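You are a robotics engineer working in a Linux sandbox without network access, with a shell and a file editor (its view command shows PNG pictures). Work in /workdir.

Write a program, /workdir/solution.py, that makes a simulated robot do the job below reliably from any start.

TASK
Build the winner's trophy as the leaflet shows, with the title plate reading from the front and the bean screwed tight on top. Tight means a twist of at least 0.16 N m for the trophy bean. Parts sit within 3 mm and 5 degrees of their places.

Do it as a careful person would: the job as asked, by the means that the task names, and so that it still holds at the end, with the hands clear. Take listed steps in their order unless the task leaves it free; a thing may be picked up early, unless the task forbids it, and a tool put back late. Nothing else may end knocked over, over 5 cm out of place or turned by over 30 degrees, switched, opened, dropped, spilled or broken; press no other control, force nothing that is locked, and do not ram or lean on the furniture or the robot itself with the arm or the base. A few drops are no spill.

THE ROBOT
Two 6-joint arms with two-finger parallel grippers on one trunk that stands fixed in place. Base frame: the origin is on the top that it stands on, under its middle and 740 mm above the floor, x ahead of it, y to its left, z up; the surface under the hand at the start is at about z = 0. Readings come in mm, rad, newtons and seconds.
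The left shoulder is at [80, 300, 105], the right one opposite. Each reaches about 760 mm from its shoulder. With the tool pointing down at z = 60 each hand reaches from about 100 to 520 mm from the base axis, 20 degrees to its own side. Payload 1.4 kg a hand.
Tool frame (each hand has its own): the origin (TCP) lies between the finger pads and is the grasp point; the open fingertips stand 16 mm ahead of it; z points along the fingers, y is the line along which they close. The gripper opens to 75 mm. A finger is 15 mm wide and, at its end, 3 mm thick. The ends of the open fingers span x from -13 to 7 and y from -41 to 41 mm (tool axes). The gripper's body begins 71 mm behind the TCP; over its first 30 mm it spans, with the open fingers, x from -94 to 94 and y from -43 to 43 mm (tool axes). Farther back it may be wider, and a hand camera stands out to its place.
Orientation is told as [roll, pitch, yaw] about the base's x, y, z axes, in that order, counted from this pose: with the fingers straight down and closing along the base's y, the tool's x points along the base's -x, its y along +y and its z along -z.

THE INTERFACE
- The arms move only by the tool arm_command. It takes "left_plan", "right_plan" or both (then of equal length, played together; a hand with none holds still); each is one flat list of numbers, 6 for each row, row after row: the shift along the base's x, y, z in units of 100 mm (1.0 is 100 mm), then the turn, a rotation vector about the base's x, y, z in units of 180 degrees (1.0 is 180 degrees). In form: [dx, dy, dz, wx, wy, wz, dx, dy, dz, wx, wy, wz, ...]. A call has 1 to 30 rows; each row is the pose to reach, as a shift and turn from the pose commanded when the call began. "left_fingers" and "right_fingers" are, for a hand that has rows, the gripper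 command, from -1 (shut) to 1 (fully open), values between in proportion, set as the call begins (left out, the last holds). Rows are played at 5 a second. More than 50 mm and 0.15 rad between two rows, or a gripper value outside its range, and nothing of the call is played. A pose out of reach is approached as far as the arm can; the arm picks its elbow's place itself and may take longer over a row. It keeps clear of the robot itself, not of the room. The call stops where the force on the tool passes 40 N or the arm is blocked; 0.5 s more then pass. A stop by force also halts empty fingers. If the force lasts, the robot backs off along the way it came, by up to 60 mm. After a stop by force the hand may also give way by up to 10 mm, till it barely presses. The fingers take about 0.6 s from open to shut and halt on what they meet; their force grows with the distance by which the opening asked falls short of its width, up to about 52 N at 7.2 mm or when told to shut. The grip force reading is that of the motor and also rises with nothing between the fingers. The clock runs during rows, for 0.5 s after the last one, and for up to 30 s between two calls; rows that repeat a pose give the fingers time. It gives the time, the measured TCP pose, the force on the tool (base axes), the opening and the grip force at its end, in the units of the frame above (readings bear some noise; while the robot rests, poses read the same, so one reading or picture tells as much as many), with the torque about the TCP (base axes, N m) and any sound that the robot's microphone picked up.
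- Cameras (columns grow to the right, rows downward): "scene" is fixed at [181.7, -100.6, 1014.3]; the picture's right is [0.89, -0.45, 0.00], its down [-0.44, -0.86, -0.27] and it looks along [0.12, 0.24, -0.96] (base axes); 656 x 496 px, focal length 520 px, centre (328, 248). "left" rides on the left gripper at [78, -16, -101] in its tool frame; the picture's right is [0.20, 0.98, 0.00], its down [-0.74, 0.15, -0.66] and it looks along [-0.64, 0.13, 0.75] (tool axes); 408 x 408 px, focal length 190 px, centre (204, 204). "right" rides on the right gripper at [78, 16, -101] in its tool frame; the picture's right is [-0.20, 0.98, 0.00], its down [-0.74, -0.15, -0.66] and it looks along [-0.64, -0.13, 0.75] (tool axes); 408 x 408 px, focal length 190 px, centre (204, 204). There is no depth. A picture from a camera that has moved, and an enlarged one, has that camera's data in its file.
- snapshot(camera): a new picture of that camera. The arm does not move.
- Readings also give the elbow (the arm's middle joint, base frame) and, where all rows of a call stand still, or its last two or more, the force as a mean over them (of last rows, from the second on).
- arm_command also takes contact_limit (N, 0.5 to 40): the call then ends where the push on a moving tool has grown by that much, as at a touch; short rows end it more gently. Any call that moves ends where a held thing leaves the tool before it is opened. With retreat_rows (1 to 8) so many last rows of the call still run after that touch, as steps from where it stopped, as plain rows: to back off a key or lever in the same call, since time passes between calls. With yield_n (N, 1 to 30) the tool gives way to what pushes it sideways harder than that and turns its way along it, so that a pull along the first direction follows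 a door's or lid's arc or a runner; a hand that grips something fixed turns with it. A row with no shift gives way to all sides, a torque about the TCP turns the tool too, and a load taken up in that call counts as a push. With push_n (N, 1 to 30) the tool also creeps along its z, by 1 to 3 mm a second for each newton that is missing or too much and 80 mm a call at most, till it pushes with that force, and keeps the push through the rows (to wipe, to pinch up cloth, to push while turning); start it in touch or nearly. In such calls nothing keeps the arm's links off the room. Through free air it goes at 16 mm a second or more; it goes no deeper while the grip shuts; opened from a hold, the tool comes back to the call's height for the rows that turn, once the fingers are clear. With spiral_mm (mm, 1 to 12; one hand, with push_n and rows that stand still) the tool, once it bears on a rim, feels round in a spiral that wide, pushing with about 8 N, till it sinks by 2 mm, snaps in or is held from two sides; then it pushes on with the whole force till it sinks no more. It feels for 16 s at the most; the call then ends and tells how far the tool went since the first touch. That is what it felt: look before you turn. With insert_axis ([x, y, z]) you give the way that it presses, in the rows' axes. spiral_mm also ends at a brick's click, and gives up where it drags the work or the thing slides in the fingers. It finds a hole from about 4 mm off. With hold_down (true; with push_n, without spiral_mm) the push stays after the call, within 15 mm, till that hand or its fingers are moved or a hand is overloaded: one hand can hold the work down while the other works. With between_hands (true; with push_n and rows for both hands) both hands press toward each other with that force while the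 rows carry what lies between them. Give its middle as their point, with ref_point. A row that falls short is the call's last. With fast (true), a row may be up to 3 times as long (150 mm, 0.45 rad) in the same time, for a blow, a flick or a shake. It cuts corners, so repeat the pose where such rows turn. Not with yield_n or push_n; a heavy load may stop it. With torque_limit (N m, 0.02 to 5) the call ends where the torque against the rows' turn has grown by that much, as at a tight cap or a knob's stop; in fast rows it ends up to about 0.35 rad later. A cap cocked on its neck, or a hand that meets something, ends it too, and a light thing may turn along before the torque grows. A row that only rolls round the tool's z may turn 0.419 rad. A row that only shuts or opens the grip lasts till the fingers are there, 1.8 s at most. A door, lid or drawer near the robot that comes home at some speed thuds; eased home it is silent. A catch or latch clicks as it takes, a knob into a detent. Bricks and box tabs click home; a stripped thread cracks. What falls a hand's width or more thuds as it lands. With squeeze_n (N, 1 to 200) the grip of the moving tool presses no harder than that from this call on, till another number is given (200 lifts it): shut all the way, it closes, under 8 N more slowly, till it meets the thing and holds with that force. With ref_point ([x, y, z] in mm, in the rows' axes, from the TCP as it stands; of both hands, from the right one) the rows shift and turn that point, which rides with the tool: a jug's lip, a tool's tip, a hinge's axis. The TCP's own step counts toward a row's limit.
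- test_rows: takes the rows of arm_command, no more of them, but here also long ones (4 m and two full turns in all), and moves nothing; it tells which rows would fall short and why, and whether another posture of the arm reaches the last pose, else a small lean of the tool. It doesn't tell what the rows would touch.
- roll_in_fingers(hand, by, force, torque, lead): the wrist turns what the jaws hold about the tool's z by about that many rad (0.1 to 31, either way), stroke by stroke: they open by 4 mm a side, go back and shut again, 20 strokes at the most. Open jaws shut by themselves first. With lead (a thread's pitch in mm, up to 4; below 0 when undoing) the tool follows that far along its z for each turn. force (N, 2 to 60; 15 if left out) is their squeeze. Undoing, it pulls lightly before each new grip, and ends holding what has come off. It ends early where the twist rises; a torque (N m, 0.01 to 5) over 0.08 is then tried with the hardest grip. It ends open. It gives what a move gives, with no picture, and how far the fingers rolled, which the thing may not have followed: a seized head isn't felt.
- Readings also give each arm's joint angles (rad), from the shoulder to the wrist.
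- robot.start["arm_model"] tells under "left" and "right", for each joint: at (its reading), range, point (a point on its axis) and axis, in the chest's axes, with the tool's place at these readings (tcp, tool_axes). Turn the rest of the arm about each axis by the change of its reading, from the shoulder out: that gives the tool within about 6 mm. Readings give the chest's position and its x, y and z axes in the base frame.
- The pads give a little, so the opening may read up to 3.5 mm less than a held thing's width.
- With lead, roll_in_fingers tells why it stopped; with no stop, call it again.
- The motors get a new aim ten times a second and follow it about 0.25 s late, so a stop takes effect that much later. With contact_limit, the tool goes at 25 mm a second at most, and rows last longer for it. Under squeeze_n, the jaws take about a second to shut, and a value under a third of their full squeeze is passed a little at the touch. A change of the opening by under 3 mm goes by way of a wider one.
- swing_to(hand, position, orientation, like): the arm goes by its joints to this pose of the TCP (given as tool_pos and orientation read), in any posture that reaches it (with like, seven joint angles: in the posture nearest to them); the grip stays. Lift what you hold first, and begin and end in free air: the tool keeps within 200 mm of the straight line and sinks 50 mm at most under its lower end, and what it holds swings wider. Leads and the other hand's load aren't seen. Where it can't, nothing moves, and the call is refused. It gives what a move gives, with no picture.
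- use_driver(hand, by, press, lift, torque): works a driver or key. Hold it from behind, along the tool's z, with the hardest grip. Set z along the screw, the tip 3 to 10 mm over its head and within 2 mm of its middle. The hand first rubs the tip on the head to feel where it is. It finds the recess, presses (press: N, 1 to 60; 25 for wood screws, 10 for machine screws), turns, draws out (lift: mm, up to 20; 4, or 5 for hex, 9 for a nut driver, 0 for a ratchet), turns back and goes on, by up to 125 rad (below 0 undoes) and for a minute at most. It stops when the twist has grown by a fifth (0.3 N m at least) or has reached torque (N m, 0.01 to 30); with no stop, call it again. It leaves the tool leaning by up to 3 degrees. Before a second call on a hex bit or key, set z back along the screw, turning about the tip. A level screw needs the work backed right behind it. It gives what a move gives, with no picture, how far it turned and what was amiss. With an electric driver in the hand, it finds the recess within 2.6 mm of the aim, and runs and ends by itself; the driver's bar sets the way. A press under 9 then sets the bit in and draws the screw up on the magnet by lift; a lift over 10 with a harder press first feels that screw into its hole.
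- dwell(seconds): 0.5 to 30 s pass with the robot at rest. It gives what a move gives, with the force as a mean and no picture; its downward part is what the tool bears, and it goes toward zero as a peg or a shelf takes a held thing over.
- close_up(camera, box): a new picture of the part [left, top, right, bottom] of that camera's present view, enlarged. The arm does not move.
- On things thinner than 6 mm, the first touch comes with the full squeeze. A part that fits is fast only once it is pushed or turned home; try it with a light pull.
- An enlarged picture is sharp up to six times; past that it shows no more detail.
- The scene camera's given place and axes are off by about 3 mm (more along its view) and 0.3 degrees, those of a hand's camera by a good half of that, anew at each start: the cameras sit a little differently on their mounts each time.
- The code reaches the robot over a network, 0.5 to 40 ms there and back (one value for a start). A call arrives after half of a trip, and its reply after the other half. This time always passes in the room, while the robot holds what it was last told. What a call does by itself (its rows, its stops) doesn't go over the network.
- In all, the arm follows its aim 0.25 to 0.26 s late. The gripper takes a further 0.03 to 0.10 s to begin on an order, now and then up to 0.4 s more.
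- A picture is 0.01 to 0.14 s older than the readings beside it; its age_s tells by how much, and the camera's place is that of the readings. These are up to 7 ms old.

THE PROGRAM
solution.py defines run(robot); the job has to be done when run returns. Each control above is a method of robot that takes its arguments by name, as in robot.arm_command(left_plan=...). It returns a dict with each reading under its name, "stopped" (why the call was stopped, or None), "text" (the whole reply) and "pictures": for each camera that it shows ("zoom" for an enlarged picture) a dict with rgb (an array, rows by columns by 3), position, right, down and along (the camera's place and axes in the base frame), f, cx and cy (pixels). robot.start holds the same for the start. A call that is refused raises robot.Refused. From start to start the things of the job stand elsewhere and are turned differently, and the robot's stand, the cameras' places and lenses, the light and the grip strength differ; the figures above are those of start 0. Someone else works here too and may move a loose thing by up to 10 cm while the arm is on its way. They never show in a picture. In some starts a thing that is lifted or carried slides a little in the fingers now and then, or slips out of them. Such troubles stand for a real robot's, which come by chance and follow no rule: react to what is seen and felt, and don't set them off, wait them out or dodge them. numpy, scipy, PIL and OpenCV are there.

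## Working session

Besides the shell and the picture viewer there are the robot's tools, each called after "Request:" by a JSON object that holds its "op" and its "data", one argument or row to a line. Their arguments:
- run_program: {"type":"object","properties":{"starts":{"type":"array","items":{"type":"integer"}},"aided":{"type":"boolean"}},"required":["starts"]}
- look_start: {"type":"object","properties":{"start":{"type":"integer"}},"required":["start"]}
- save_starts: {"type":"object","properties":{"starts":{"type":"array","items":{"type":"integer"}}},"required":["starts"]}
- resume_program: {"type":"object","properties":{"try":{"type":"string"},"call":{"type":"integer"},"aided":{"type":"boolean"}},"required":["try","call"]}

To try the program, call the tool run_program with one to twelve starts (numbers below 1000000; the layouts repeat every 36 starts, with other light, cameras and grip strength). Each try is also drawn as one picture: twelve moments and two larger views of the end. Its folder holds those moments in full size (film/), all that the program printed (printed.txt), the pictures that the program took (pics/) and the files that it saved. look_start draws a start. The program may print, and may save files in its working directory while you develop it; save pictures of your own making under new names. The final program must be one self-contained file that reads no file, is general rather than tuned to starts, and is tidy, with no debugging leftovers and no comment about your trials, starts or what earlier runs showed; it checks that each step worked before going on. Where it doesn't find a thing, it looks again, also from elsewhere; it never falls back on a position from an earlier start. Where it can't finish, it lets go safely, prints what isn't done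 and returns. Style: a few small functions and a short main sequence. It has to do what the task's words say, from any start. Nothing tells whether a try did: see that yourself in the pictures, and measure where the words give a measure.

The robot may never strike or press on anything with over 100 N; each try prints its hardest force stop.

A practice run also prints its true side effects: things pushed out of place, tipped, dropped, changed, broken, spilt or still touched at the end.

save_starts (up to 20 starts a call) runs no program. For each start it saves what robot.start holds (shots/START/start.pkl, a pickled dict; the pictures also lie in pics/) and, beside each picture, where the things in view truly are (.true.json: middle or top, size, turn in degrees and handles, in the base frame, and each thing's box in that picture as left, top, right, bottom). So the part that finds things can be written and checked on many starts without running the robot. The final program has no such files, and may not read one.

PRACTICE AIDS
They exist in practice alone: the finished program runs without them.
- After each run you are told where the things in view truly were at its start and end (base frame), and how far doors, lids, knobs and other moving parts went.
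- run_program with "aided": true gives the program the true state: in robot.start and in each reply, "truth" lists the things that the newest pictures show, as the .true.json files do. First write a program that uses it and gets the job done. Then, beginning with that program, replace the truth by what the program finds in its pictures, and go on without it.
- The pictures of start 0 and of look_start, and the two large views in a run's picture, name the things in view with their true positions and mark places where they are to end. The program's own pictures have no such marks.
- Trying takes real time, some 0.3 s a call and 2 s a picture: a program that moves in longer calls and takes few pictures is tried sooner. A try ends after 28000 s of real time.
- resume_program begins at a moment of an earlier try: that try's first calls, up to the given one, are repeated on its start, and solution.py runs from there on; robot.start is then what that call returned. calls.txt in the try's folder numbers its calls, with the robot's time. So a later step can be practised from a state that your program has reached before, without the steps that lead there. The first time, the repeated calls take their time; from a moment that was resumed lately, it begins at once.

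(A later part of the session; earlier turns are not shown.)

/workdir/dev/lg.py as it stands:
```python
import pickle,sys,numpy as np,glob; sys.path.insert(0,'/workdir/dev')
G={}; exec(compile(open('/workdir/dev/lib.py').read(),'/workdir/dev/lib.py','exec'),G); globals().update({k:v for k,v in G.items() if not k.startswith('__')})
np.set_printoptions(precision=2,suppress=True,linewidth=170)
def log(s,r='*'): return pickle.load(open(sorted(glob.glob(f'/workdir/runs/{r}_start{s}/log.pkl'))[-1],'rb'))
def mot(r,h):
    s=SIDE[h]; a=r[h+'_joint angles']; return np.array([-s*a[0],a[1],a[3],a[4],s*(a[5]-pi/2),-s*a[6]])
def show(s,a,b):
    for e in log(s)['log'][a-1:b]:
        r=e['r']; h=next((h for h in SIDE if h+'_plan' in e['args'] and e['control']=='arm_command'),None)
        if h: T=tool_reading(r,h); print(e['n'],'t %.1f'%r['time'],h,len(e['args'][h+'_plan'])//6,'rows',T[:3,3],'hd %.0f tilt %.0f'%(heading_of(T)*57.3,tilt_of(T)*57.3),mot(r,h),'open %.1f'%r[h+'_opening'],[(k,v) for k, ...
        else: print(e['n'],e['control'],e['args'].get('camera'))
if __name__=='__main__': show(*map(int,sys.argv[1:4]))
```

Request:
{"op": "run_program", "data": {
  "starts": [189,191,188,196,197,198,199,200,201,202,203,204],
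  "aided": true
}}

```text
start 189: the program ran to its end; ended at 733 s after 442 calls; force stops 0; side effects: none; picture: runs/045_start189/film.png
truly, at the start (base frame, mm): title plate middle [261.0, 313.0, 26.0], turned -94.0 degrees; trophy foot middle [60.0, -145.0, 9.0], turned 178.0 degrees; trophy column middle [369.0, 70.0, 17.0], turned -135.0 degrees; trophy collar middle [348.0, -223.0, 6.0], turned -21.0 degrees; trophy stem middle [403.0, 273.0, 10.0], turned 163.0 degrees; trophy saucer middle [22.0, 117.0, 10.0], turned -148.0 degrees; trophy cup middle [387.0, 368.0, 19.0], turned -124.0 degrees; trophy lid middle [309.0, -377.0, 9.0], turned 89.0 degrees; trophy bean middle [429.0, -203.0, 29.0], turned -174.0 degrees; plate rest middle [261.0, 313.0, 9.0], turned -94.0 degrees; trophy plinth middle [240.0, 100.0, 105.0], turned -90.0 degrees; leaflet middle [594.0, 94.0, 133.0], turned -79.0 degrees
truly, at the end (base frame, mm): title plate middle [190.0, 100.0, 60.0], turned -90.0 degrees; trophy foot middle [251.0, 100.0, 51.0], turned -62.0 degrees; trophy stem middle [252.0, 100.0, 116.0], turned 124.0 degrees; trophy saucer middle [253.0, 100.0, 136.0], turned -154.0 degrees; trophy cup middle [252.0, 89.0, 165.0], turned -89.0 degrees; trophy lid middle [251.0, 100.0, 192.0], turned 169.0 degrees; trophy bean middle [252.0, 100.0, 230.0], turned -99.0 degrees; plate rest middle [260.0, 313.0, 9.0], turned -95.0 degrees
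The trophy is built and the bean is tight.

start 191: the program ran to its end; ended at 327 s after 286 calls; force stops 0; side effects: none; picture: runs/045_start191/film.png
truly, at the start (base frame, mm): title plate middle [221.0, -8.0, 26.0], turned -121.0 degrees; trophy foot middle [285.0, -512.0, 9.0], turned -106.0 degrees; trophy column middle [333.0, 29.0, 17.0], turned 75.0 degrees; trophy collar middle [451.0, -288.0, 6.0], turned 1.0 degrees; trophy stem middle [135.0, 199.0, 10.0], turned -53.0 degrees; trophy saucer middle [363.0, -234.0, 10.0], turned -176.0 degrees; trophy cup middle [325.0, -53.0, 19.0], turned 176.0 degrees; trophy lid middle [247.0, -380.0, 9.0], turned 170.0 degrees; trophy bean middle [321.0, -333.0, 29.0], turned 29.0 degrees; trophy plinth middle [240.0, -200.0, 105.0], turned -90.0 degrees; leaflet middle [617.0, -278.0, 133.0], turned -92.0 degrees; plate rest middle [221.0, -8.0, 9.0], turned -121.0 degrees
truly, at the end (base frame, mm): title plate middle [190.0, -200.0, 60.0], turned -90.0 degrees; trophy foot middle [252.0, -200.0, 51.0], turned -68.0 degrees; trophy column middle [336.0, -55.0, 22.0], turned 35.0 degrees; trophy collar middle [451.0, -288.0, 6.0], turned 1.0 degrees; trophy stem middle [135.0, 199.0, 10.0], turned -53.0 degrees; trophy saucer middle [363.0, -234.0, 10.0], turned -176.0 degrees; trophy cup middle [325.0, -54.0, 19.0], turned 176.0 degrees; trophy lid middle [247.0, -380.0, 9.0], turned 170.0 degrees; trophy bean middle [321.0, -333.0, 29.0], turned 29.0 degrees
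Trouble with the column: the right arm was stopped: stopped in row 9 (right hand): the held thing left the tool; the commanded pose is now the measured one
Not done: column, collar, stem, saucer, cup, lid, bean (not found: column)

start 188: the program ran to its end; ended at 728 s after 438 calls; force stops 0; side effects: none; picture: runs/045_start188/film.png
truly, at the start (base frame, mm): title plate middle [342.0, 164.0, 26.0], turned -79.0 degrees; trophy foot middle [432.0, -289.0, 9.0], turned -105.0 degrees; trophy column middle [358.0, 337.0, 17.0], turned -176.0 degrees; trophy collar middle [407.0, -9.0, 6.0], turned -25.0 degrees; trophy stem middle [135.0, 89.0, 10.0], turned -26.0 degrees; trophy saucer middle [444.0, -124.0, 10.0], turned 40.0 degrees; trophy cup middle [465.0, 271.0, 19.0], turned 72.0 degrees; trophy lid middle [214.0, -210.0, 9.0], turned 4.0 degrees; trophy bean middle [247.0, -400.0, 29.0], turned -154.0 degrees; plate rest middle [342.0, 164.0, 9.0], turned -79.0 degrees; trophy plinth middle [290.0, -50.0, 105.0], turned -90.0 degrees; leaflet middle [643.0, -57.0, 133.0], turned -96.0 degrees
truly, at the end (base frame, mm): title plate middle [240.0, -49.0, 60.0], turned -90.0 degrees; trophy foot middle [303.0, -50.0, 51.0], turned -14.0 degrees; trophy collar middle [303.0, -50.0, 100.0], turned -111.0 degrees; trophy saucer middle [302.0, -49.0, 136.0], turned 61.0 degrees; trophy cup middle [303.0, -61.0, 165.0], turned -89.0 degrees; trophy lid middle [302.0, -51.0, 192.0], turned 83.0 degrees; trophy bean middle [302.0, -50.0, 230.0], turned -121.0 degrees
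The trophy is built and the bean is tight.

start 196: the program ran to its end; ended at 897 s after 569 calls; force stops 0; side effects: none; picture: runs/045_start196/film.png
truly, at the start (base frame, mm): title plate middle [346.0, 247.0, 26.0], turned -87.0 degrees; trophy foot middle [455.0, -78.0, 9.0], turned 117.0 degrees; trophy column middle [493.0, 128.0, 17.0], turned 18.0 degrees; trophy collar middle [202.0, -60.0, 6.0], turned 9.0 degrees; trophy stem middle [502.0, 428.0, 10.0], turned -102.0 degrees; trophy saucer middle [49.0, -143.0, 10.0], turned -68.0 degrees; trophy cup middle [153.0, 47.0, 19.0], turned -172.0 degrees; trophy lid middle [345.0, -228.0, 9.0], turned 165.0 degrees; trophy bean middle [372.0, -373.0, 29.0], turned 68.0 degrees; plate rest middle [346.0, 247.0, 9.0], turned -87.0 degrees; trophy plinth middle [290.0, 50.0, 105.0], turned -90.0 degrees; leaflet middle [650.0, 100.0, 133.0], turned -84.0 degrees
truly, at the end (base frame, mm): title plate middle [240.0, 49.0, 60.0], turned -90.0 degrees; trophy foot middle [303.0, 50.0, 51.0], turned -171.0 degrees; trophy column middle [302.0, 49.0, 77.0], turned 21.0 degrees; trophy collar middle [303.0, 50.0, 100.0], turned 29.0 degrees; trophy stem middle [302.0, 49.0, 116.0], turned -155.0 degrees; trophy saucer middle [302.0, 50.0, 136.0], turned 2.0 degrees; trophy cup middle [302.0, 41.0, 165.0], turned -91.0 degrees; trophy lid middle [301.0, 50.0, 192.0], turned -157.0 degrees; trophy bean middle [302.0, 50.0, 229.0], turned -72.0 degrees; plate rest middle [346.0, 247.0, 9.0], turned -87.0 degrees
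Trouble with the collar: the right arm was stopped: stopped in row 7 (right hand): the held thing left the tool; the commanded pose is now the measured one
Trouble with the cup: the cup is not where it was
While drawing back: the right arm cannot reach along its way
While drawing back: the right arm cannot reach along its way
The trophy is built and the bean is tight.

start 197: the program ran to its end; ended at 721 s after 424 calls; force stops 0; side effects: none; picture: runs/045_start197/film.png
truly, at the start (base frame, mm): title plate middle [322.0, 212.0, 26.0], turned -61.0 degrees; trophy foot middle [422.0, -221.0, 9.0], turned 166.0 degrees; trophy column middle [202.0, 393.0, 17.0], turned -104.0 degrees; trophy collar middle [196.0, -120.0, 6.0], turned -76.0 degrees; trophy stem middle [471.0, 186.0, 10.0], turned 14.0 degrees; trophy saucer middle [293.0, -239.0, 10.0], turned -46.0 degrees; trophy cup middle [439.0, 39.0, 19.0], turned -94.0 degrees; trophy lid middle [144.0, -232.0, 9.0], turned 80.0 degrees; trophy bean middle [446.0, -397.0, 29.0], turned 16.0 degrees; plate rest middle [322.0, 212.0, 9.0], turned -61.0 degrees; leaflet middle [612.0, 91.0, 133.0], turned -93.0 degrees; trophy plinth middle [240.0, 0.0, 105.0], turned -90.0 degrees
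truly, at the end (base frame, mm): title plate middle [190.0, 0.0, 60.0], turned -90.0 degrees; trophy foot middle [253.0, 0.0, 51.0], turned -101.0 degrees; trophy collar middle [253.0, -1.0, 100.0], turned -113.0 degrees; trophy stem middle [253.0, -1.0, 116.0], turned -21.0 degrees; trophy saucer middle [253.0, 1.0, 136.0], turned 27.0 degrees; trophy cup middle [252.0, -11.0, 165.0], turned -89.0 degrees; trophy lid middle [251.0, 0.0, 192.0], turned 149.0 degrees; trophy bean middle [252.0, 0.0, 230.0], turned 61.0 degrees
The trophy is built and the bean is tight.

start 198: the program ran to its end; ended at 716 s after 453 calls; force stops 0; side effects: none; picture: runs/045_start198/film.png
truly, at the start (base frame, mm): title plate middle [361.0, 156.0, 26.0], turned -97.0 degrees; trophy foot middle [223.0, -456.0, 9.0], turned -156.0 degrees; trophy column middle [262.0, 224.0, 17.0], turned 116.0 degrees; trophy stem middle [321.0, 375.0, 10.0], turned 106.0 degrees; trophy saucer middle [123.0, -149.0, 10.0], turned -36.0 degrees; trophy cup middle [496.0, 251.0, 19.0], turned -7.0 degrees; trophy lid middle [319.0, -180.0, 9.0], turned 157.0 degrees; trophy bean middle [163.0, -527.0, 29.0], turned 121.0 degrees; plate rest middle [361.0, 156.0, 9.0], turned -97.0 degrees; leaflet middle [633.0, -160.0, 133.0], turned -96.0 degrees; trophy plinth middle [290.0, -50.0, 105.0], turned -90.0 degrees
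truly, at the end (base frame, mm): title plate middle [240.0, -50.0, 60.0], turned -90.0 degrees; trophy foot middle [303.0, -50.0, 51.0], turned 17.0 degrees; trophy column middle [302.0, -51.0, 77.0], turned 71.0 degrees; trophy collar middle [303.0, -51.0, 100.0], turned 29.0 degrees; trophy stem middle [302.0, -50.0, 116.0], turned 34.0 degrees; trophy saucer middle [303.0, -49.0, 136.0], turned -119.0 degrees; trophy cup middle [303.0, -59.0, 165.0], turned -88.0 degrees; trophy lid middle [303.0, -49.0, 192.0], turned 180.0 degrees; trophy bean middle [302.0, -50.0, 230.0], turned -126.0 degrees
The trophy is built and the bean is tight.

start 199: the program ran to its end; ended at 828 s after 495 calls; force stops 0; side effects: none; picture: runs/045_start199/film.png
truly, at the start (base frame, mm): title plate middle [350.0, 213.0, 26.0], turned -66.0 degrees; trophy foot middle [201.0, -209.0, 9.0], turned 7.0 degrees; trophy column middle [406.0, 124.0, 17.0], turned -90.0 degrees; trophy collar middle [414.0, -159.0, 6.0], turned 60.0 degrees; trophy stem middle [239.0, 127.0, 10.0], turned 127.0 degrees; trophy saucer middle [403.0, 19.0, 10.0], turned 8.0 degrees; trophy cup middle [206.0, 232.0, 19.0], turned 148.0 degrees; trophy lid middle [357.0, -360.0, 9.0], turned 175.0 degrees; trophy bean middle [316.0, -212.0, 29.0], turned -118.0 degrees; plate rest middle [350.0, 213.0, 9.0], turned -66.0 degrees; leaflet middle [603.0, 46.0, 133.0], turned -93.0 degrees; trophy plinth middle [240.0, 0.0, 105.0], turned -90.0 degrees
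truly, at the end (base frame, mm): title plate middle [190.0, -1.0, 60.0], turned -90.0 degrees; trophy foot middle [253.0, 0.0, 51.0], turned 27.0 degrees; trophy column middle [253.0, -1.0, 77.0], turned -99.0 degrees; trophy collar middle [253.0, 0.0, 100.0], turned 107.0 degrees; trophy stem middle [252.0, -1.0, 116.0], turned 124.0 degrees; trophy saucer middle [252.0, -1.0, 136.0], turned -10.0 degrees; trophy cup middle [253.0, -11.0, 165.0], turned -89.0 degrees; trophy lid middle [252.0, 1.0, 192.0], turned -116.0 degrees; trophy bean middle [252.0, 0.0, 230.0], turned -113.0 degrees
Trouble with the foot: the foot is not where it was
While drawing back: the right arm cannot reach along its way
The trophy is built and the bean is tight.

start 200: the program ran to its end; ended at 789 s after 552 calls; force stops 0; side effects: none; picture: runs/045_start200/film.png
truly, at the start (base frame, mm): title plate middle [280.0, -18.0, 26.0], turned -82.0 degrees; trophy foot middle [281.0, -419.0, 9.0], turned -125.0 degrees; trophy column middle [356.0, 9.0, 17.0], turned 91.0 degrees; trophy collar middle [427.0, -568.0, 6.0], turned 105.0 degrees; trophy stem middle [120.0, 108.0, 10.0], turned -55.0 degrees; trophy saucer middle [475.0, -41.0, 10.0], turned 71.0 degrees; trophy cup middle [359.0, 148.0, 19.0], turned 168.0 degrees; trophy lid middle [448.0, -285.0, 9.0], turned -70.0 degrees; trophy bean middle [268.0, -254.0, 29.0], turned 35.0 degrees; trophy plinth middle [290.0, -150.0, 105.0], turned -90.0 degrees; leaflet middle [660.0, -162.0, 133.0], turned -91.0 degrees; plate rest middle [280.0, -18.0, 9.0], turned -82.0 degrees
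truly, at the end (base frame, mm): title plate middle [240.0, -149.0, 60.0], turned -90.0 degrees; trophy foot middle [303.0, -150.0, 51.0], turned -98.0 degrees; trophy column middle [303.0, -149.0, 77.0], turned 89.0 degrees; trophy collar middle [303.0, -149.0, 100.0], turned 166.0 degrees; trophy saucer middle [302.0, -149.0, 136.0], turned 42.0 degrees; trophy cup middle [302.0, -160.0, 165.0], turned -90.0 degrees; trophy lid middle [301.0, -150.0, 192.0], turned -54.0 degrees; trophy bean middle [302.0, -150.0, 230.0], turned 16.0 degrees
The trophy is built and the bean is tight.

start 201: the program ran to its end; ended at 701 s after 431 calls; force stops 0; side effects: none; picture: runs/045_start201/film.png
truly, at the start (base frame, mm): title plate middle [295.0, 147.0, 26.0], turned -105.0 degrees; trophy foot middle [280.0, -497.0, 9.0], turned -167.0 degrees; trophy column middle [415.0, -92.0, 17.0], turned 145.0 degrees; trophy collar middle [322.0, -411.0, 6.0], turned 13.0 degrees; trophy stem middle [312.0, 299.0, 10.0], turned 156.0 degrees; trophy saucer middle [478.0, 18.0, 10.0], turned 61.0 degrees; trophy cup middle [126.0, 113.0, 19.0], turned -92.0 degrees; trophy lid middle [135.0, -146.0, 9.0], turned 57.0 degrees; trophy bean middle [408.0, -314.0, 29.0], turned 157.0 degrees; plate rest middle [295.0, 147.0, 9.0], turned -105.0 degrees; trophy plinth middle [290.0, -50.0, 105.0], turned -90.0 degrees; leaflet middle [656.0, -79.0, 133.0], turned -88.0 degrees
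truly, at the end (base frame, mm): title plate middle [241.0, -50.0, 60.0], turned -90.0 degrees; trophy foot middle [303.0, -49.0, 51.0], turned -38.0 degrees; trophy column middle [302.0, -50.0, 77.0], turned 72.0 degrees; trophy collar middle [303.0, -49.0, 100.0], turned 90.0 degrees; trophy stem middle [303.0, -50.0, 116.0], turned 70.0 degrees; trophy saucer middle [302.0, -51.0, 136.0], turned 39.0 degrees; trophy cup middle [303.0, -60.0, 165.0], turned -88.0 degrees; trophy lid middle [303.0, -50.0, 192.0], turned -36.0 degrees; trophy bean middle [302.0, -50.0, 230.0], turned -120.0 degrees
The trophy is built and the bean is tight.

start 202: the program ran to its end; ended at 857 s after 540 calls; force stops 0; side effects: none; picture: runs/045_start202/film.png
truly, at the start (base frame, mm): title plate middle [405.0, 350.0, 26.0], turned -76.0 degrees; trophy foot middle [174.0, -331.0, 9.0], turned 55.0 degrees; trophy column middle [405.0, 229.0, 17.0], turned 43.0 degrees; trophy collar middle [510.0, 177.0, 6.0], turned -82.0 degrees; trophy stem middle [511.0, 397.0, 10.0], turned 0.0 degrees; trophy saucer middle [458.0, -106.0, 10.0], turned -17.0 degrees; trophy cup middle [271.0, 297.0, 19.0], turned 10.0 degrees; trophy lid middle [59.0, -170.0, 9.0], turned 149.0 degrees; trophy bean middle [399.0, -289.0, 29.0], turned 75.0 degrees; plate rest middle [405.0, 350.0, 9.0], turned -76.0 degrees; trophy plinth middle [290.0, 150.0, 105.0], turned -90.0 degrees; leaflet middle [662.0, 96.0, 133.0], turned -91.0 degrees
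truly, at the end (base frame, mm): title plate middle [240.0, 150.0, 60.0], turned -90.0 degrees; trophy foot middle [302.0, 149.0, 51.0], turned -123.0 degrees; trophy column middle [303.0, 150.0, 77.0], turned 92.0 degrees; trophy collar middle [303.0, 149.0, 100.0], turned -75.0 degrees; trophy saucer middle [302.0, 149.0, 136.0], turned -2.0 degrees; trophy cup middle [302.0, 139.0, 165.0], turned -88.0 degrees; trophy lid middle [303.0, 150.0, 192.0], turned -136.0 degrees; trophy bean middle [302.0, 150.0, 230.0], turned 152.0 degrees; plate rest middle [403.0, 350.0, 9.0], turned -76.0 degrees
Trouble with the lid: the lid is not seen in the fingers
The trophy is built and the bean is tight.

start 203: the program ran to its end; ended at 936 s after 576 calls; force stops 0; side effects: none; picture: runs/045_start203/film.png
truly, at the start (base frame, mm): title plate middle [336.0, 277.0, 26.0], turned -69.0 degrees; trophy foot middle [372.0, -321.0, 9.0], turned -15.0 degrees; trophy column middle [340.0, 171.0, 17.0], turned 146.0 degrees; trophy collar middle [279.0, -317.0, 6.0], turned 131.0 degrees; trophy stem middle [491.0, 425.0, 10.0], turned -172.0 degrees; trophy saucer middle [438.0, -72.0, 10.0], turned -54.0 degrees; trophy cup middle [120.0, 99.0, 19.0], turned -149.0 degrees; trophy lid middle [132.0, -34.0, 9.0], turned 175.0 degrees; trophy bean middle [295.0, -131.0, 29.0], turned 16.0 degrees; plate rest middle [336.0, 277.0, 9.0], turned -69.0 degrees; trophy plinth middle [290.0, 50.0, 105.0], turned -90.0 degrees; leaflet middle [643.0, 153.0, 133.0], turned -83.0 degrees
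truly, at the end (base frame, mm): title plate middle [240.0, 50.0, 60.0], turned -90.0 degrees; trophy foot middle [302.0, 50.0, 51.0], turned 139.0 degrees; trophy column middle [302.0, 50.0, 77.0], turned -177.0 degrees; trophy collar middle [302.0, 51.0, 100.0], turned 141.0 degrees; trophy stem middle [303.0, 50.0, 116.0], turned 134.0 degrees; trophy saucer middle [302.0, 51.0, 136.0], turned -59.0 degrees; trophy cup middle [302.0, 41.0, 164.0], turned -89.0 degrees; trophy lid middle [302.0, 51.0, 192.0], turned 152.0 degrees; trophy bean middle [302.0, 50.0, 229.0], turned -74.0 degrees; plate rest middle [335.0, 276.0, 9.0], turned -69.0 degrees
The trophy is built and the bean is tight.

start 204: the program ran to its end; ended at 908 s after 605 calls; force stops 0; side effects: none; picture: runs/045_start204/film.png
truly, at the start (base frame, mm): title plate middle [322.0, 157.0, 26.0], turned -74.0 degrees; trophy foot middle [439.0, -240.0, 9.0], turned -92.0 degrees; trophy column middle [243.0, 222.0, 17.0], turned -10.0 degrees; trophy collar middle [448.0, 88.0, 6.0], turned -136.0 degrees; trophy stem middle [171.0, 192.0, 10.0], turned -86.0 degrees; trophy saucer middle [127.0, -39.0, 10.0], turned 168.0 degrees; trophy cup middle [137.0, 74.0, 19.0], turned -153.0 degrees; trophy lid middle [224.0, -148.0, 9.0], turned 3.0 degrees; trophy bean middle [274.0, -223.0, 29.0], turned 114.0 degrees; plate rest middle [322.0, 157.0, 9.0], turned -74.0 degrees; trophy plinth middle [290.0, 0.0, 105.0], turned -90.0 degrees; leaflet middle [637.0, -62.0, 133.0], turned -84.0 degrees
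truly, at the end (base frame, mm): title plate middle [240.0, 0.0, 60.0], turned -90.0 degrees; trophy foot middle [302.0, 1.0, 51.0], turned -18.0 degrees; trophy column middle [302.0, -1.0, 77.0], turned -57.0 degrees; trophy collar middle [303.0, 0.0, 100.0], turned -156.0 degrees; trophy stem middle [303.0, 0.0, 116.0], turned -15.0 degrees; trophy saucer middle [302.0, 1.0, 136.0], turned 142.0 degrees; trophy cup middle [303.0, -10.0, 165.0], turned -89.0 degrees; trophy lid middle [302.0, 1.0, 192.0], turned -34.0 degrees; trophy bean middle [302.0, 0.0, 230.0], turned 47.0 degrees
Trouble with the bean: the bean jams before it is down
Trouble with the bean: the right arm was stopped: stopped in row 17 (right hand): the held thing left the tool; the commanded pose is now the measured one
Not done: bean (not found: bean)
```

```bash
cd /workdir; grep -v "   fit" runs/045_start204/notes.txt | awk '/DONE lid/{f=1} f' | cut -c1-220 | grep -v "every row\|SAVED" | head -60; grep -h "LAG\|ENDS HIGHER\|first turn" runs/045*/notes.txt
```

```text
[332] DONE lid wall 818
[342] closed bean 20.2 [ 1.61 -1.08  0.31] [ 0.29 -0.04 -0.4 ] [0.46 0.59 1.57]
[344] ===== bean right tilt 35 ends 0.0 heading 75
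[349] seen {'plinth', 'bean', 'lid'} [ 1.62 -5.14 23.14] sd [0.53 0.63 0.54] in hand [-0.24 -0.2   1.82 -0.33 -1.51 -0.39]
[353] seen {'plinth', 'bean', 'lid'} [0.32 2.43 3.13] sd [0.51 0.92 0.7 ] in hand [-0.25 -0.13  1.98 -0.19 -2.05  1.18]
[354] at -4 [-0.03  1.09 -3.62] [3.4 1.8 3.5]
[355] pushed [-0.4  -0.06 -5.71] [2.8 0.9 6.3]
[356] first turn [ 1.66  0.52 -4.98] [-2.5 -5.1 -2. ]
[361] inspect bean left {'bean', 'lid'} [0.   0.04 5.38] <bean 302 0 235 y8 t0>
[370] closed bean 30.0 [-0.7  -0.97 -1.26] [0.15 0.34 0.01] [-3.49 -1.04 -2.04]
[371] stroke False False turned 114 [ 0.9 -4.3 -0.5] [0.12, 0.07, 0.06] <bean 302 0 234 y-106 t0> <cup 303 -11 165 y-89 t0> <plinth 290 0 105 y-90 t0>
[375] closed bean 22.6 [-0.21  0.27 -0.72] [ 0.07 -0.3  -0.15] [-1.78  0.06 -0.44]
[376] stroke False False turned 114 [-0.5 -5.2  0.1] [0.16, -0.03, 0.08] <bean 302 0 234 y149 t0> <cup 303 -11 165 y-89 t0> <plinth 290 0 105 y-90 t0>
[380] closed bean 25.3 [ 0.38 -0.2   1.06] [-0.09  0.26  0.24] [-1.91 -0.71 -0.78]
[381] stroke False False turned 114 [ 1.4 -5.2  0.3] [0.05, 0.04, 0.08] <bean 302 0 233 y33 t0> <cup 303 -11 165 y-89 t0> <plinth 290 0 105 y-90 t0>
[385] closed bean 29.2 [0.28 0.49 0.02] [-0.25 -0.27 -0.11] [0.52 0.93 1.57]
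[386] stroke False False turned 114 [-0.8 -7.3 -0.8] [0.21, 0.0, 0.11] <bean 302 0 233 y-80 t0> <cup 303 -11 165 y-89 t0> <plinth 290 0 105 y-90 t0>
[390] closed bean 21.6 [ 1.41 -0.09 -0.36] [ 0.43 -0.03 -0.06] [0.52 1.1  0.74]
[391] stroke False False turned 114 [-1.2 -4.6 -0.2] [0.12, -0.02, 0.07] <bean 302 0 233 y173 t0> <cup 303 -11 165 y-89 t0> <plinth 290 0 105 y-90 t0>
[395] closed bean 27.8 [-2.43  0.68  0.74] [-0.3   0.27 -0.08] [-1.68 -1.14 -0.62]
[396] stroke False False turned 114 [ 0.6 -4.9 -4.4] [0.03, 0.07, 0.05] <bean 302 0 232 y58 t0> <cup 303 -11 165 y-89 t0> <plinth 290 0 105 y-90 t0>
[400] closed bean 26.6 [ 1.62 -0.93  0.66] [ 0.22 -0.34  0.02] [1.1  1.23 2.23]
[401] stroke False False turned 114 [-0.8 -1.2 -0.1] [0.1, 0.05, 0.03] <bean 302 0 232 y-53 t0> <cup 303 -11 165 y-89 t0> <plinth 290 0 105 y-90 t0>
[405] closed bean 21.9 [ 0.42 -0.61 -0.58] [-0.09  0.04 -0.11] [-3.19 -1.06 -1.87]
[406] stroke False False turned 113 [-1.  -4.7 -0.3] [0.05, 0.04, 0.06] <bean 302 0 231 y-167 t0> <cup 303 -11 165 y-89 t0> <plinth 290 0 105 y-90 t0>
[410] closed bean 30.1 [-1.35  1.35 -1.33] [-0.06 -0.03  0.24] [-4.81 -1.58 -3.52]
[411] stroke False False turned 114 [ 0.5 -4.7 -4.1] [0.16, 0.04, 0.01] <bean 302 0 231 y78 t0> <cup 303 -11 165 y-89 t0> <plinth 290 0 105 y-90 t0>
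[415] closed bean 22.8 [0.48 0.07 0.15] [ 0.15 -0.06 -0.16] [-0.23  0.66  0.53]
[416] stroke False False turned 113 [ 0.2 -4.4 -2.7] [-0.05, 0.02, 0.05] <bean 302 0 231 y-31 t0> <cup 303 -11 165 y-89 t0> <plinth 290 0 105 y-90 t0>
[420] closed bean 25.3 [-0.44  0.78  0.7 ] [-0.15  0.32  0.16] [-3.74 -1.72 -2.83]
[421] stroke False False turned 113 [-0.6 -4.6  1. ] [0.17, -0.01, 0.07] <bean 302 0 230 y-156 t0> <cup 303 -11 165 y-89 t0> <plinth 290 0 105 y-90 t0>
[425] closed bean 30.0 [-0.19 -1.18  0.11] [ 0.26 -0.11 -0.21] [-3.86 -1.23 -2.81]
[426] stroke False False turned 114 [ 0.3 -3.8 -0.2] [0.22, 0.04, 0.03] <bean 302 0 230 y90 t0> <cup 303 -11 165 y-89 t0> <plinth 290 0 105 y-90 t0>
[430] closed bean 24.0 [1.19 1.05 0.16] [-0.46 -0.03  0.1 ] [-2.7  -0.46 -2.01]
[431] STOPPED stopped in row 9 (right hand): the torque grew by the amount asked; the commanded pose is now the measured one
[431] stroke False True turned 47 [-2.  -1.9  0.1] [0.13, 0.07, -0.07] <bean 302 0 230 y61 t0> <cup 303 -11 165 y-89 t0> <plinth 290 0 105 y-90 t0>
[435] closed bean 25.6 [-0.47 -0.84 -1.36] [ 0.52 -0.49  0.  ] [-2.25  0.25  0.05]
[436] stroke True False turned 26 [3.1 0.5 3. ] [0.05, -0.1, -0.13] <bean 302 0 230 y50 t0> <cup 303 -10 165 y-89 t0> <plinth 290 0 105 y-90 t0>
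[440] closed bean 27.1 [ 0.4  -1.08 -0.29] [0.21 0.34 0.05] [-3.45 -0.8  -2.31]
[441] STOPPED stopped in row 11 (right hand): the torque grew by the amount asked; the commanded pose is now the measured one
[441] stroke False True turned 60 [-0.4  1.2  0.6] [-0.05, -0.04, -0.12] <bean 302 0 230 y49 t0> <cup 303 -10 165 y-89 t0> <plinth 290 0 105 y-90 t0>
[445] closed bean 26.7 [-0.56 -2.11 -0.92] [ 0.53 -0.21 -0.32] [-0.72  1.42  0.21]
[446] STOPPED stopped in row 3 (right hand): the torque grew by the amount asked; the commanded pose is now the measured one
[446] stroke True True turned 1 [-3.2 -0.4  0.1] [-0.06, 0.09, 0.0] <bean 302 0 230 y47 t0> <cup 303 -11 165 y-89 t0> <plinth 290 0 105 y-90 t0>
[451] inspect bean left {'bean', 'lid'} [0.01 0.13 4.06] <bean 302 0 230 y47 t0>
[451] TROUBLE bean the bean jams before it is down <bean 302 0 230 y47 t0>
[453] inspect bean left set() [0.01 0.13 4.06] <bean 302 0 230 y47 t0>
[453] inspect bean right set() [0.01 0.13 4.06] <bean 302 0 230 y47 t0>
[455] inspect bean left {'bean', 'lid'} [0.09 0.28 1.99] <bean 302 0 230 y47 t0>
[464] closed bean 27.4 [-3.27  1.68  3.8 ] [-0.8   0.21  0.45] [-4.31 -1.7  -3.41]
[465] STOPPED stopped in row 17 (right hand): the held thing left the tool; the commanded pose is now the measured one
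[465] TROUBLE bean the right arm was stopped: stopped in row 17 (right hand): the held thing left the tool; the commanded pose is now the measured one <bean 302 0 230 y47 t0>
[471] search ['bean'] bean right [ 0.95 -0.27  2.12  0.7  -0.03  0.02]
[474] tried plinth 0.93 0.77 177 s0.5| plinth 0.94 0.72 -90 s0.9| plinth 0.95 0.67 -1 s1.1|
[475] tried 
[476] tried 
[476] ROUND right [] | hunches {} | rest(7/0) plinth(3/0) leaflet(4/-0)
[476] search ['bean'] None scene None
[478] tried leaflet 0.99 1.00 6 s1.0|
[479] tried 
[330] LAG left [-0.01  0.02  0.01 -0.01  0.05 -0.01]
[339] first turn [-0.29 -0.16 -5.79] [-1.7 -2.5  0.5]
[346] LAG left [ 0.02 -0.01 -0.02  0.02 -0.04  0.02]
[311] LAG right [ 0.01  0.03 -0.06  0.03 -0.01  0.01]
[350] first turn [ 2.43  0.51 -6.01] [-1.4 -9.3 -7.7]
[178] LAG left [-0.01  0.01  0.01 -0.01  0.04 -0.03]
[184] LAG right [ 0.01  0.    0.   -0.01 -0.04  0.02]
[38] LAG right [-0.01  0.01 -0.04  0.02  0.    0.  ]
[95] LAG left [-0.    0.01  0.01 -0.02  0.05 -0.02]
[250] LAG left [ 0.02 -0.   -0.    0.01 -0.05  0.02]
[401] LAG right [-0.    0.03 -0.05  0.   -0.01  0.01]
[411] first turn [ 2.45  0.05 -6.31] [ 0.4 -3.5  0.4]
[339] first turn [ 1.07  0.41 -6.21] [-0.5 -3.7 -1.8]
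[363] first turn [ 0.22 -0.36 -5.83] [-2.3 -3.7 -1.3]
[405] first turn [ 1.53 -0.37 -5.3 ] [-2.  -3.1 -0.1]
[456] first turn [ 1.25 -0.12 -5.58] [-1.7 -2.5  2.6]
[347] first turn [ 0.78  1.08 -6.1 ] [-2.3 -6.  -4.3]
[296] LAG left [ 0.    0.03 -0.04  0.02 -0.   -0.01]
[451] first turn [ 0.25 -0.97 -5.97] [-4.9  0.2 -0.5]
[369] LAG left [-0.01 -0.01 -0.01  0.05  0.   -0.01]
[378] first turn [ 1.63 -0.73 -5.16] [-0.7 -5.5 -4. ]
[386] LAG left [ 0.01  0.    0.01 -0.05  0.01  0.03]
[356] first turn [ 1.66  0.52 -4.98] [-2.5 -5.1 -2. ]
[489] LAG left [-0.03  0.02 -0.02  0.    0.04 -0.03]
[574] LAG left [-0.03 -0.   -0.    0.02  0.05 -0.04]
```

```bash
cd /workdir && grep -v "   fit" runs/045_start191/notes.txt | awk '/DONE foot/{f=1} f' | cut -c1-200 | grep -v "every row\|SAVED" | head -40
```

```text
[126] DONE foot wall 315
[136] closed column 32.3 [ 0.4  -0.36 -0.5 ] [ 0.19 -0.06  0.  ] [ 0.13 -0.55  1.71]
[138] ===== column right tilt 35 ends 33.5 heading -4
[140] STOPPED stopped in row 9 (right hand): the held thing left the tool; the commanded pose is now the measured one
[140] !! heard thud
[140] TROUBLE column the right arm was stopped: stopped in row 9 (right hand): the held thing left the tool; the commanded pose is now the measured one <column 336 -55 22 y35 t80>
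[144] search ['column'] column right [ 0.67  0.06  1.68  1.19 -0.    0.09]
[147] tried 
[148] tried rest 0.50 0.40 -92 s0.8| plinth 0.39 0.47 121 s0.5|
[149] tried rest 0.41 0.44 -92 s0.8| plinth 0.41 0.23 119 s0.5| plinth 0.42 0.21 31 s0.5|
[149] ROUND right [] | hunches {} | collar(8) stem(7) saucer(7) cup(7/-0) lid(7) bean(6/-2) plinth(6/0) leaflet(10/0) rest(5/-1)
[149] search ['column'] None scene None
[151] tried leaflet 0.99 0.51 -1 s1.0|
[152] tried rest 0.49 0.00 -90 s0.5|
[153] tried leaflet 0.99 1.00 -3 s0.5|
[154] tried column~ 0.62 0.19 -173 s0.8| collar 0.59 0.15 0 s0.6| column~ 0.56 0.03 95 s0.8| column 0.56 0.01 0 s0.8|
[155] tried 
[155] ROUND scene ['leaflet'] | hunches {} | collar(8) stem(7) saucer(7) cup(7/-0) lid(7) bean(6/-2) plinth(6/0) leaflet(10/0) rest(5/-1)
[155] search ['column'] None left None
[156] ROUND left [] | hunches {} | collar(8) stem(7) saucer(7) cup(7/-0) lid(7) bean(6/-2) plinth(6/0) leaflet(10/0) rest(5/-1)
[156] search ['column'] None right None
[158] tried 
[159] tried rest 0.50 0.54 87 s0.8| plinth 0.39 0.56 116 s0.5|
[160] tried rest 0.44 0.33 88 s0.8| plinth 0.43 0.23 30 s0.5| plinth 0.41 0.18 117 s0.5|
[160] ROUND right [] | hunches {} | collar(8) stem(7) saucer(7) cup(7/-0) lid(7) bean(6/-2) plinth(6/0) leaflet(10/0) rest(5/-1)
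[160] search ['column'] None left [-0.17 -0.39  1.56  1.42  0.    0.  ]
[163] tried 
[164] tried leaflet 0.92 1.00 -2 s0.5|
[164] ROUND left ['leaflet'] | hunches {} | collar(8) stem(7) saucer(7) cup(7/-0) lid(7) bean(6/-2) plinth(6/0) leaflet(10/0) rest(5/-1)
[164] search ['column'] None right [ 0.17 -0.39  1.56  1.42  0.    0.  ]
[167] tried leaflet 0.98 0.91 -1 s1.0|
[168] tried plinth 0.72 0.10 70 s0.9| rest 0.65 0.00 1 s0.5|
[169] tried leaflet 0.99 1.00 -2 s0.5|
[170] tried 
[170] ROUND right ['leaflet'] | hunches {} | collar(7) stem(7) saucer(7) cup(7/-0) lid(7) bean(6/-2) plinth(6/0) leaflet(4/-2) rest(5/-1)
[170] search ['column'] None left [ 0.61 -0.39  1.56  1.42  0.    0.  ]
[173] tried 
[173] ROUND left [] | hunches {} | collar(7) stem(7) saucer(7) cup(7/-0) lid(7) bean(6/-2) plinth(6/0) leaflet(4/-2) rest(5/-1)
[173] search ['column'] None right [-0.61 -0.39  1.56  1.42  0.    0.  ]
[176] tried leaflet 0.99 1.00 -2 s0.5|
```

View /workdir/runs/045_start191/film.png

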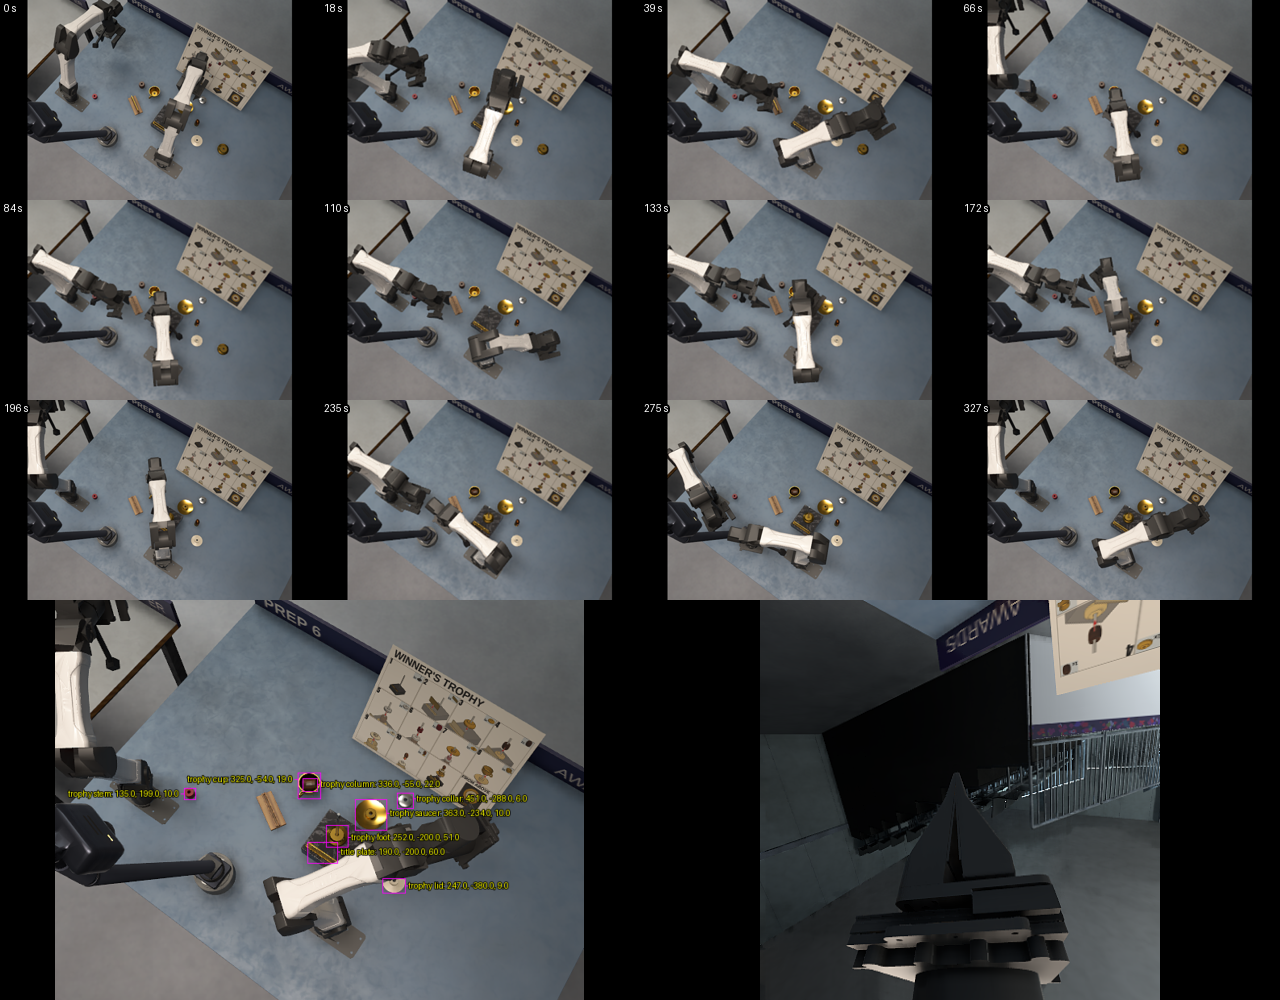

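```bash
cd /workdir && export OMP_NUM_THREADS=1; for f in runs/0[34]*/notes.txt; do awk '/stroke True True/{f=1} f&&/inspect bean/&&/.bean.[,}]/{print; exit}' $f; done | sed 's/.*} //' | awk '{gsub(/[\[\]]/," "); print $3"/"$7}' | sort -n | tr '\n' ' '; echo; python dev/lg.py 204 455 470; awk '/^\[44[6-9]\]|^\[45[0-9]\]|^\[46[0-4]\]/' runs/045_start204/notes.txt | grep fit; for f in runs/04*/notes.txt; do awk '/stroke False/{s+=$6} END{if(s)printf "%d ", s}' $f; done; grep -n "def fit" -A52 src/e_outlines.py
```

```text
-0.87/230 -0.49/230 plinth',/105.0 plinth',/105.0 plinth',/105.0 plinth',/105.0 plinth',/105.0 plinth',/105.0 plinth',/105.0 plinth',/105.0 plinth',/105.0 plinth',/105.0 0.38/230 0.45/230 0.57/230 0.59/229 0.61/230 0.65/230 0.66/229 0.67/229 0.68/230 0.74/230 0.75/229 0.75/230 0.75/230 0.81/229 0.83/230 0.83/230 0.86/230 0.88/230 0.88/230 0.88/230 0.89/229 0.91/230 0.91/230 0.93/230 0.99/229 0.99/230 1./230 1.03/230 1.05/230 1.14/229 1.14/230 1.18/230 1.23/230 1.33/230 1.35/230 1.49/230 1.52/230 1.66/230 1.88/230 2.24/230 2.31/230 2.35/230 3.3/230 3.43/230 3.95/230 4.06/230 4.16/230 
455 close_up left
456 t 734.3 right 3 rows [ 319.7 -481.4  367.5] hd -35 tilt 61 [-0.61 -0.3   1.39  1.    0.   -0.  ] open 52.6 []
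457 t 737.5 left 13 rows [323.5 481.5 365.3] hd 35 tilt 61 [ 0.6  -0.3   1.4   0.98  0.01 -0.01] open 68.7 []
458 t 741.0 right 14 rows [272.7 -37.1 278.4] hd 53 tilt 43 [ 0.88 -0.13  1.46  1.07  0.03 -0.02] open 52.6 []
459 t 745.1 left 16 rows [258.8 133.1 245.8] hd -69 tilt 73 [-0.19 -0.7   2.23  0.59 -0.97  0.41] open 68.7 []
460 close_up left
461 close_up right
462 t 747.9 right 9 rows [303.3  -8.8 240.5] hd 51 tilt 45 [ 0.88 -0.08  1.59  0.84 -0.01 -0.01] open 52.6 []
463 t 750.5 right 10 rows [310.9 -10.6 238.4] hd 108 tilt 44 [ 0.65  0.28  1.12  1.43  0.72 -1.12] open 52.6 []
464 t 752.6 right 7 rows [309.  -10.4 238.4] hd 108 tilt 44 [ 0.65  0.29  1.11  1.45  0.73 -1.13] open 27.4 []
465 t 760.2 right 19 rows [281.7 -10.8 235.3] hd 10 tilt 42 [ 1.1   0.1   1.36  1.22 -0.59  0.76] open 0.0 [('stopped', 'stopped in row 17 (right hand): the held thing left the tool; the commanded pose is now the measured one')]
466 t 762.1 right 7 rows [281.5 -10.7 235.4] hd 10 tilt 42 [ 1.1   0.1   1.36  1.22 -0.59  0.76] open 0.0 []
467 t 763.5 right 3 rows [281.2 -10.  235.4] hd 10 tilt 42 [ 1.11  0.1   1.36  1.22 -0.59  0.76] open 30.0 []
468 t 765.5 right 7 rows [238.9 -19.7 276.6] hd 10 tilt 43 [ 1.23  0.09  1.18  1.47 -0.65  0.9 ] open 30.0 []
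469 t 769.5 left 17 rows [328.3 483.4 360.3] hd 35 tilt 59 [ 0.59 -0.28  1.4   0.99  0.01 -0.02] open 68.7 []
470 t 773.1 right 15 rows [ 322.  -475.9  366.6] hd -34 tilt 60 [-0.6  -0.3   1.38  1.02  0.01  0.02] open 30.0 []
[451]    fit left lid share 0.90 side 0.4 depth -0.4 (d 255 f 740)
[451]    fit left bean share 0.65 side 4.3 depth -2.2 (d 256 f 740)
[455]    fit left lid share 0.92 side 0.9 depth 0.3 (d 247 f 636)
[455]    fit left bean share 0.57 side 2.8 depth 0.9 (d 228 f 636)
[460]    fit left bean share 0.60 side 2.5 depth -2.4 (d 257 f 1049)
[461]    fit right bean share 0.33 side 0.0 depth 0.0 (d 189 f 853)
1587 1398 1365 1469 1384 1412 1420 1442 1404 1426 1514 1386 1381 1390 1442 1388 1475 1421 1625 1443 1385 1405 1443 1433 1539 1401 1400 1400 1423 1374 1390 1780 1472 150:def fit(view, name, needed=0.6):
151-    """Lays a thing's outline on the picture and, if it sits well, lets the filter learn from that.
152-
153-    Gives the share of the outline that lies on edges, or 0 if too little of it is in sight.
154-    """
155-    world = view.world
156-    spots, normals = outline(view, name)
157-    if len(spots) < 12:
158-        return 0.0
159-    points = carry(world.frame(name), spots)
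160-    middle = points.mean(0)
161-    slope, ray = view.slopes(middle[None])[0], middle - world.frame(view.camera)[:3, 3]
162-    per_mm = norm(slope[0])
163-    doubt = slope @ world.doubt(name, view.camera, middle) @ slope.T + per_mm ** 2 * np.eye(2)
164-    shift = best_shift(view, view.project(points)[0], normals, 2 * doubt)
165-    warp = pixel_rows(view, points, normals, middle)
166-    warp -= normals @ np.linalg.lstsq(normals, warp)[0]
167-    # Each picture has errors of its own, most of all in the distance that it tells by size.
168-    by_size = hypot(0.25, 0.08 * per_mm) / (np.std(warp[:, :3] @ ray) + 1)
169-    noise = np.r_[spread(hypot(0.15, 0.3 / per_mm), 0.2), by_size]
170-    world.renew("picture", noise)
171-    prior, finest, width = world.state.copy(), 1.5 * max(1, per_mm / 4), 0
172-    for count in itertools.count():
173-        if count % 3 == 1:
174-            spots, normals = outline(view, name)
175-            if len(spots) < 12:
176-                world.state = prior
177-                return 0.0
178-        motion = adjoint(pose(-middle)) @ (world.jacobian(name) - world.jacobian(view.camera))
179-        if count == 0:
180-            doubt = np.sqrt(((warp @ motion @ world.cov) * (warp @ motion)).sum(1).max())
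181-            width = np.clip(3 * doubt, 3 * finest, 10 * finest)
182-        own = world.slots["picture"]
183-        motion[:, own] = np.c_[np.eye(6), np.r_[ray, 0, 0, 0]]
184-        points = carry(world.frame(name), spots)
185-        rows = pixel_rows(view, points, normals, middle)
186-        lead = shift * (count == 0) + normals * (rows @ motion[:, own] @ world.state[own])[:, None]
187-        offset, strength = nearest_edges(view, view.project(points)[0] + lead, normals, width)
188-        weight = strength / (1 + (offset / (0.8 * width)) ** 2) ** 2
189-        weight *= min(1, 20 / (weight.sum() + 1e-9)) / (0.35 * min(width, 3 * finest)) ** 2
190-        miss = offset + normals @ shift * (count == 0) + rows @ (motion @ (world.state - prior))
191-        evidence = motion, rows.T @ (rows * weight[:, None]), rows.T @ (weight * miss)
192-        world.state = prior + world.gain(*evidence[:2], trust=0.15) @ evidence[2]
193-        if width == finest:
194-            break
195-        width = max(0.85 * width, finest)
196-    world.state, share = prior, agreement(normals, (np.abs(offset) < 0.8 * width) & (strength > 0.4))
197-    if share >= needed:
198-        world.loosen("picture", 8 * (1 - share) * noise)
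199-        world.learn(name, view.camera, *evidence)
200-    return share
201-
202-
```

```bash
cd /workdir && sed -n '/^def book_loose/,$p' src/f_recognising.py; grep -n "FIRST_YAWS" src/*.py | head -3; for f in runs/04[235]*/notes.txt; do awk '/stroke True True/{f=1} f&&/fit .* bean/{printf "%s ", $6} f&&/DONE/{exit} END{printf "| "}' $f; done
```

```text
def book_loose(world, name, place):
    world.found.add(name)
    world.lost.discard(name)
    world.put(name, None, place, level(place, (4, 4, 0.1), (0.1, 0.1, 3)))


def book_found(world, name, place):
    """Enters a thing as newly seen. The plate stands in its rest with its face toward the robot."""
    if name == "rest":
        place = place @ pose(turn=pi * Z * (place[0, 0] < 0))
        if "plate" not in world.tree:
            world.put("plate", "rest", pose(8 * Z), spread((0.3, 0.7, 0.2), (0.1, 1, 0.2)))
    book_loose(world, name, place)
    world.loosen(name, spread((40, 40, 8), (3, 3, 4)) if name == "leaflet" else level(place, (40, 40, 0), (0, 0, 4)))


def pin(view, name, place):
    """Tells the filter in which direction the camera saw a thing. Gives False, and does not, if that is too far off."""
    world, point = view.world, view.world.frame(name)[:3, 3]
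    across = np.linalg.svd(place[None, :3, 3] - world.frame(view.camera)[:3, 3])[2][1:] / 3
    off, doubt = across @ (place[:3, 3] - point), across @ world.doubt(name, view.camera, point) @ across.T
    turn = inv(place) @ world.frame(name)
    yaw = wrap(yaw_of(turn) * (2 if name in ("rest", "bean") else 1))
    if off @ inv(doubt + np.eye(2)) @ off > 16 or turn[2, 2] < 0.97 or name in FIRST_YAWS and abs(yaw) > 0.25:
        return False
    rows = np.c_[across, np.zeros((2, 3))]
    motion = adjoint(pose(-point)) @ (world.jacobian(name) - world.jacobian(view.camera))
    world.learn(name, view.camera, motion, rows.T @ rows, rows.T @ off)
    return True


def trial(view, guess):
    """How well a guess's outline fits, tried on a copy of the filter and with some freedom in distance."""
    view = copy.copy(view)
    view.world = copy.deepcopy(view.world)
    book_found(view.world, guess.name, guess.place)
    view.world.loosen(guess.name, level(guess.place, (0, 0, 6), (1, 1, 0)))
    pin(view, guess.name, guess.place)
    return fit(view, guess.name, needed=2)


def alike(guess, other):
    turn = inv(guess.place) @ other.place
    lean = abs(turn[2, 2]) if guess.name in ("column", "stem") else turn[2, 2]
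    return (guess.name == other.name and lean > 0.8 and abs(guess.place - other.place)[2, 3] < 1
            and (guess.name != "plinth" or turn[0, 0] > 0.8))


def see_leaflet(view, place, merit):
    """The leaflet is seldom seen whole, so the best of its sightings counts."""
    world = view.world
    if merit > world.hunches.get("leaflet", [0])[0]:
        world.hunches["leaflet"] = merit, place[:3, 3]
        if merit > 1.6:
            book_found(world, "leaflet", place)
            pin(view, "leaflet", place)
            fit(view, "leaflet", 0.75)
    return "leaflet" if merit > 1.6 else None


def recognise(view, point):
    """Enters the thing that an enlarged picture shows in front of a point, and gives its name.

    A thing that is not shown beyond doubt is only kept as a hunch.
    """
    world, segments, tried = view.world, Segments(view), []
    central = [patch for patch in segments.patches if segments.share_on(patch, point[None])]
    found = sorted((guess for patch in central for guess in segments.guesses(patch)), key=lambda guess: -guess.score)
    for guess in found:
        if guess.score > found[0].score - 0.15 and not any(alike(guess, other) for _, other in tried):
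            tried.append((guess.score + trial(view, guess), guess))
    tried.sort(key=lambda entry: -entry[0])
    note('tried',' '.join('%s%s %.2f %.2f %.0f s%.1f|'%(g.name,'~'*int(g.place[2,2]<.7)+'^'*int(carry(g.place,SOLIDS[g.name][0].points)[:,2].min()>35),g.score,t-g.score,yaw_of(g.place)*57.3,g.in_sight) for t,g in tried))
    if not tried or tried[0][0] < 1.2:
        return None
    merit, (score, name, place, in_sight) = tried[0]
    if name == "leaflet":
        return see_leaflet(view, place, merit - 0.15 * (in_sight < 0.85))
    handle_unclear = name == "cup" and any(guess.name == name and guess.score > score - 0.012
                                           and (guess.place.T @ place)[0, 0] < 0.9 for guess in found)
    enough = max([score + 0.65 if name == "plinth" else 1.3] + [rival for rival, _ in tried[1:]]) + 0.1
    hemmed_in = name in world.lost or world.visits[name] > 2  # it may stand too close to something to show whole
    if merit < enough or in_sight < (0.65 if hemmed_in else 0.85) or handle_unclear:
        if merit > world.hunches.get(name, [0])[0]:
            world.hunches[name] = merit, place[:3, 3]
        return None
    if name not in world.found or not pin(view, name, place):
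        book_found(world, name, place)
        pin(view, name, place)
    fit(view, name, 0.75)
    return name


def lose(world, name):
    """Notes that a thing is no longer where it was believed to be."""
    point = world.frame(name)[:3, 3] * (1, 1, 0)
    if world.parent(name):
        world.put(name, None, pose(point), spread(0, 0))
    world.found.discard(name)
    world.hunches.pop(name, None)
    if name != "plinth":
        world.hunches[name] = 0, point
    if name in HEIGHT:
        world.lost.add(name)


src/f_recognising.py:7:FIRST_YAWS = dict(plinth=np.arange(4) * pi / 2, leaflet=[0], rest=[-0.8, 0, 0.8], cup=np.arange(8) * pi / 4,
src/f_recognising.py:108:    standing = [(pose(turn=yaw * Z), name in FIRST_YAWS) for yaw in FIRST_YAWS.get(name, [0])]
src/f_recognising.py:153:    if off @ inv(doubt + np.eye(2)) @ off > 16 or turn[2, 2] < 0.97 or name in FIRST_YAWS and abs(yaw) > 0.25:
0.87 0.60 0.82 0.40 0.55 0.34 0.49 0.77 | 0.72 | 0.63 | 0.83 0.72 0.64 0.63 | 0.63 | 0.69 | 0.64 | 0.69 | 0.70 | 0.81 | 0.73 0.58 0.68 0.82 | 0.77 | 0.85 | 0.61 | 0.53 0.82 | 0.68 | 0.62 | | 0.66 | | 0.78 0.74 0.77 0.57 | 0.71 | 0.72 | 0.40 0.84 | 0.49 0.37 0.59 | 0.56 | | 0.85 0.70 0.63 0.71 | 0.56 | 0.70 | 0.78 | 0.72 | 0.69 | 0.86 | 0.90 0.76 0.94 0.80 0.83 0.61 0.44 0.74 | 0.65 0.57 0.60 0.33 | 
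```

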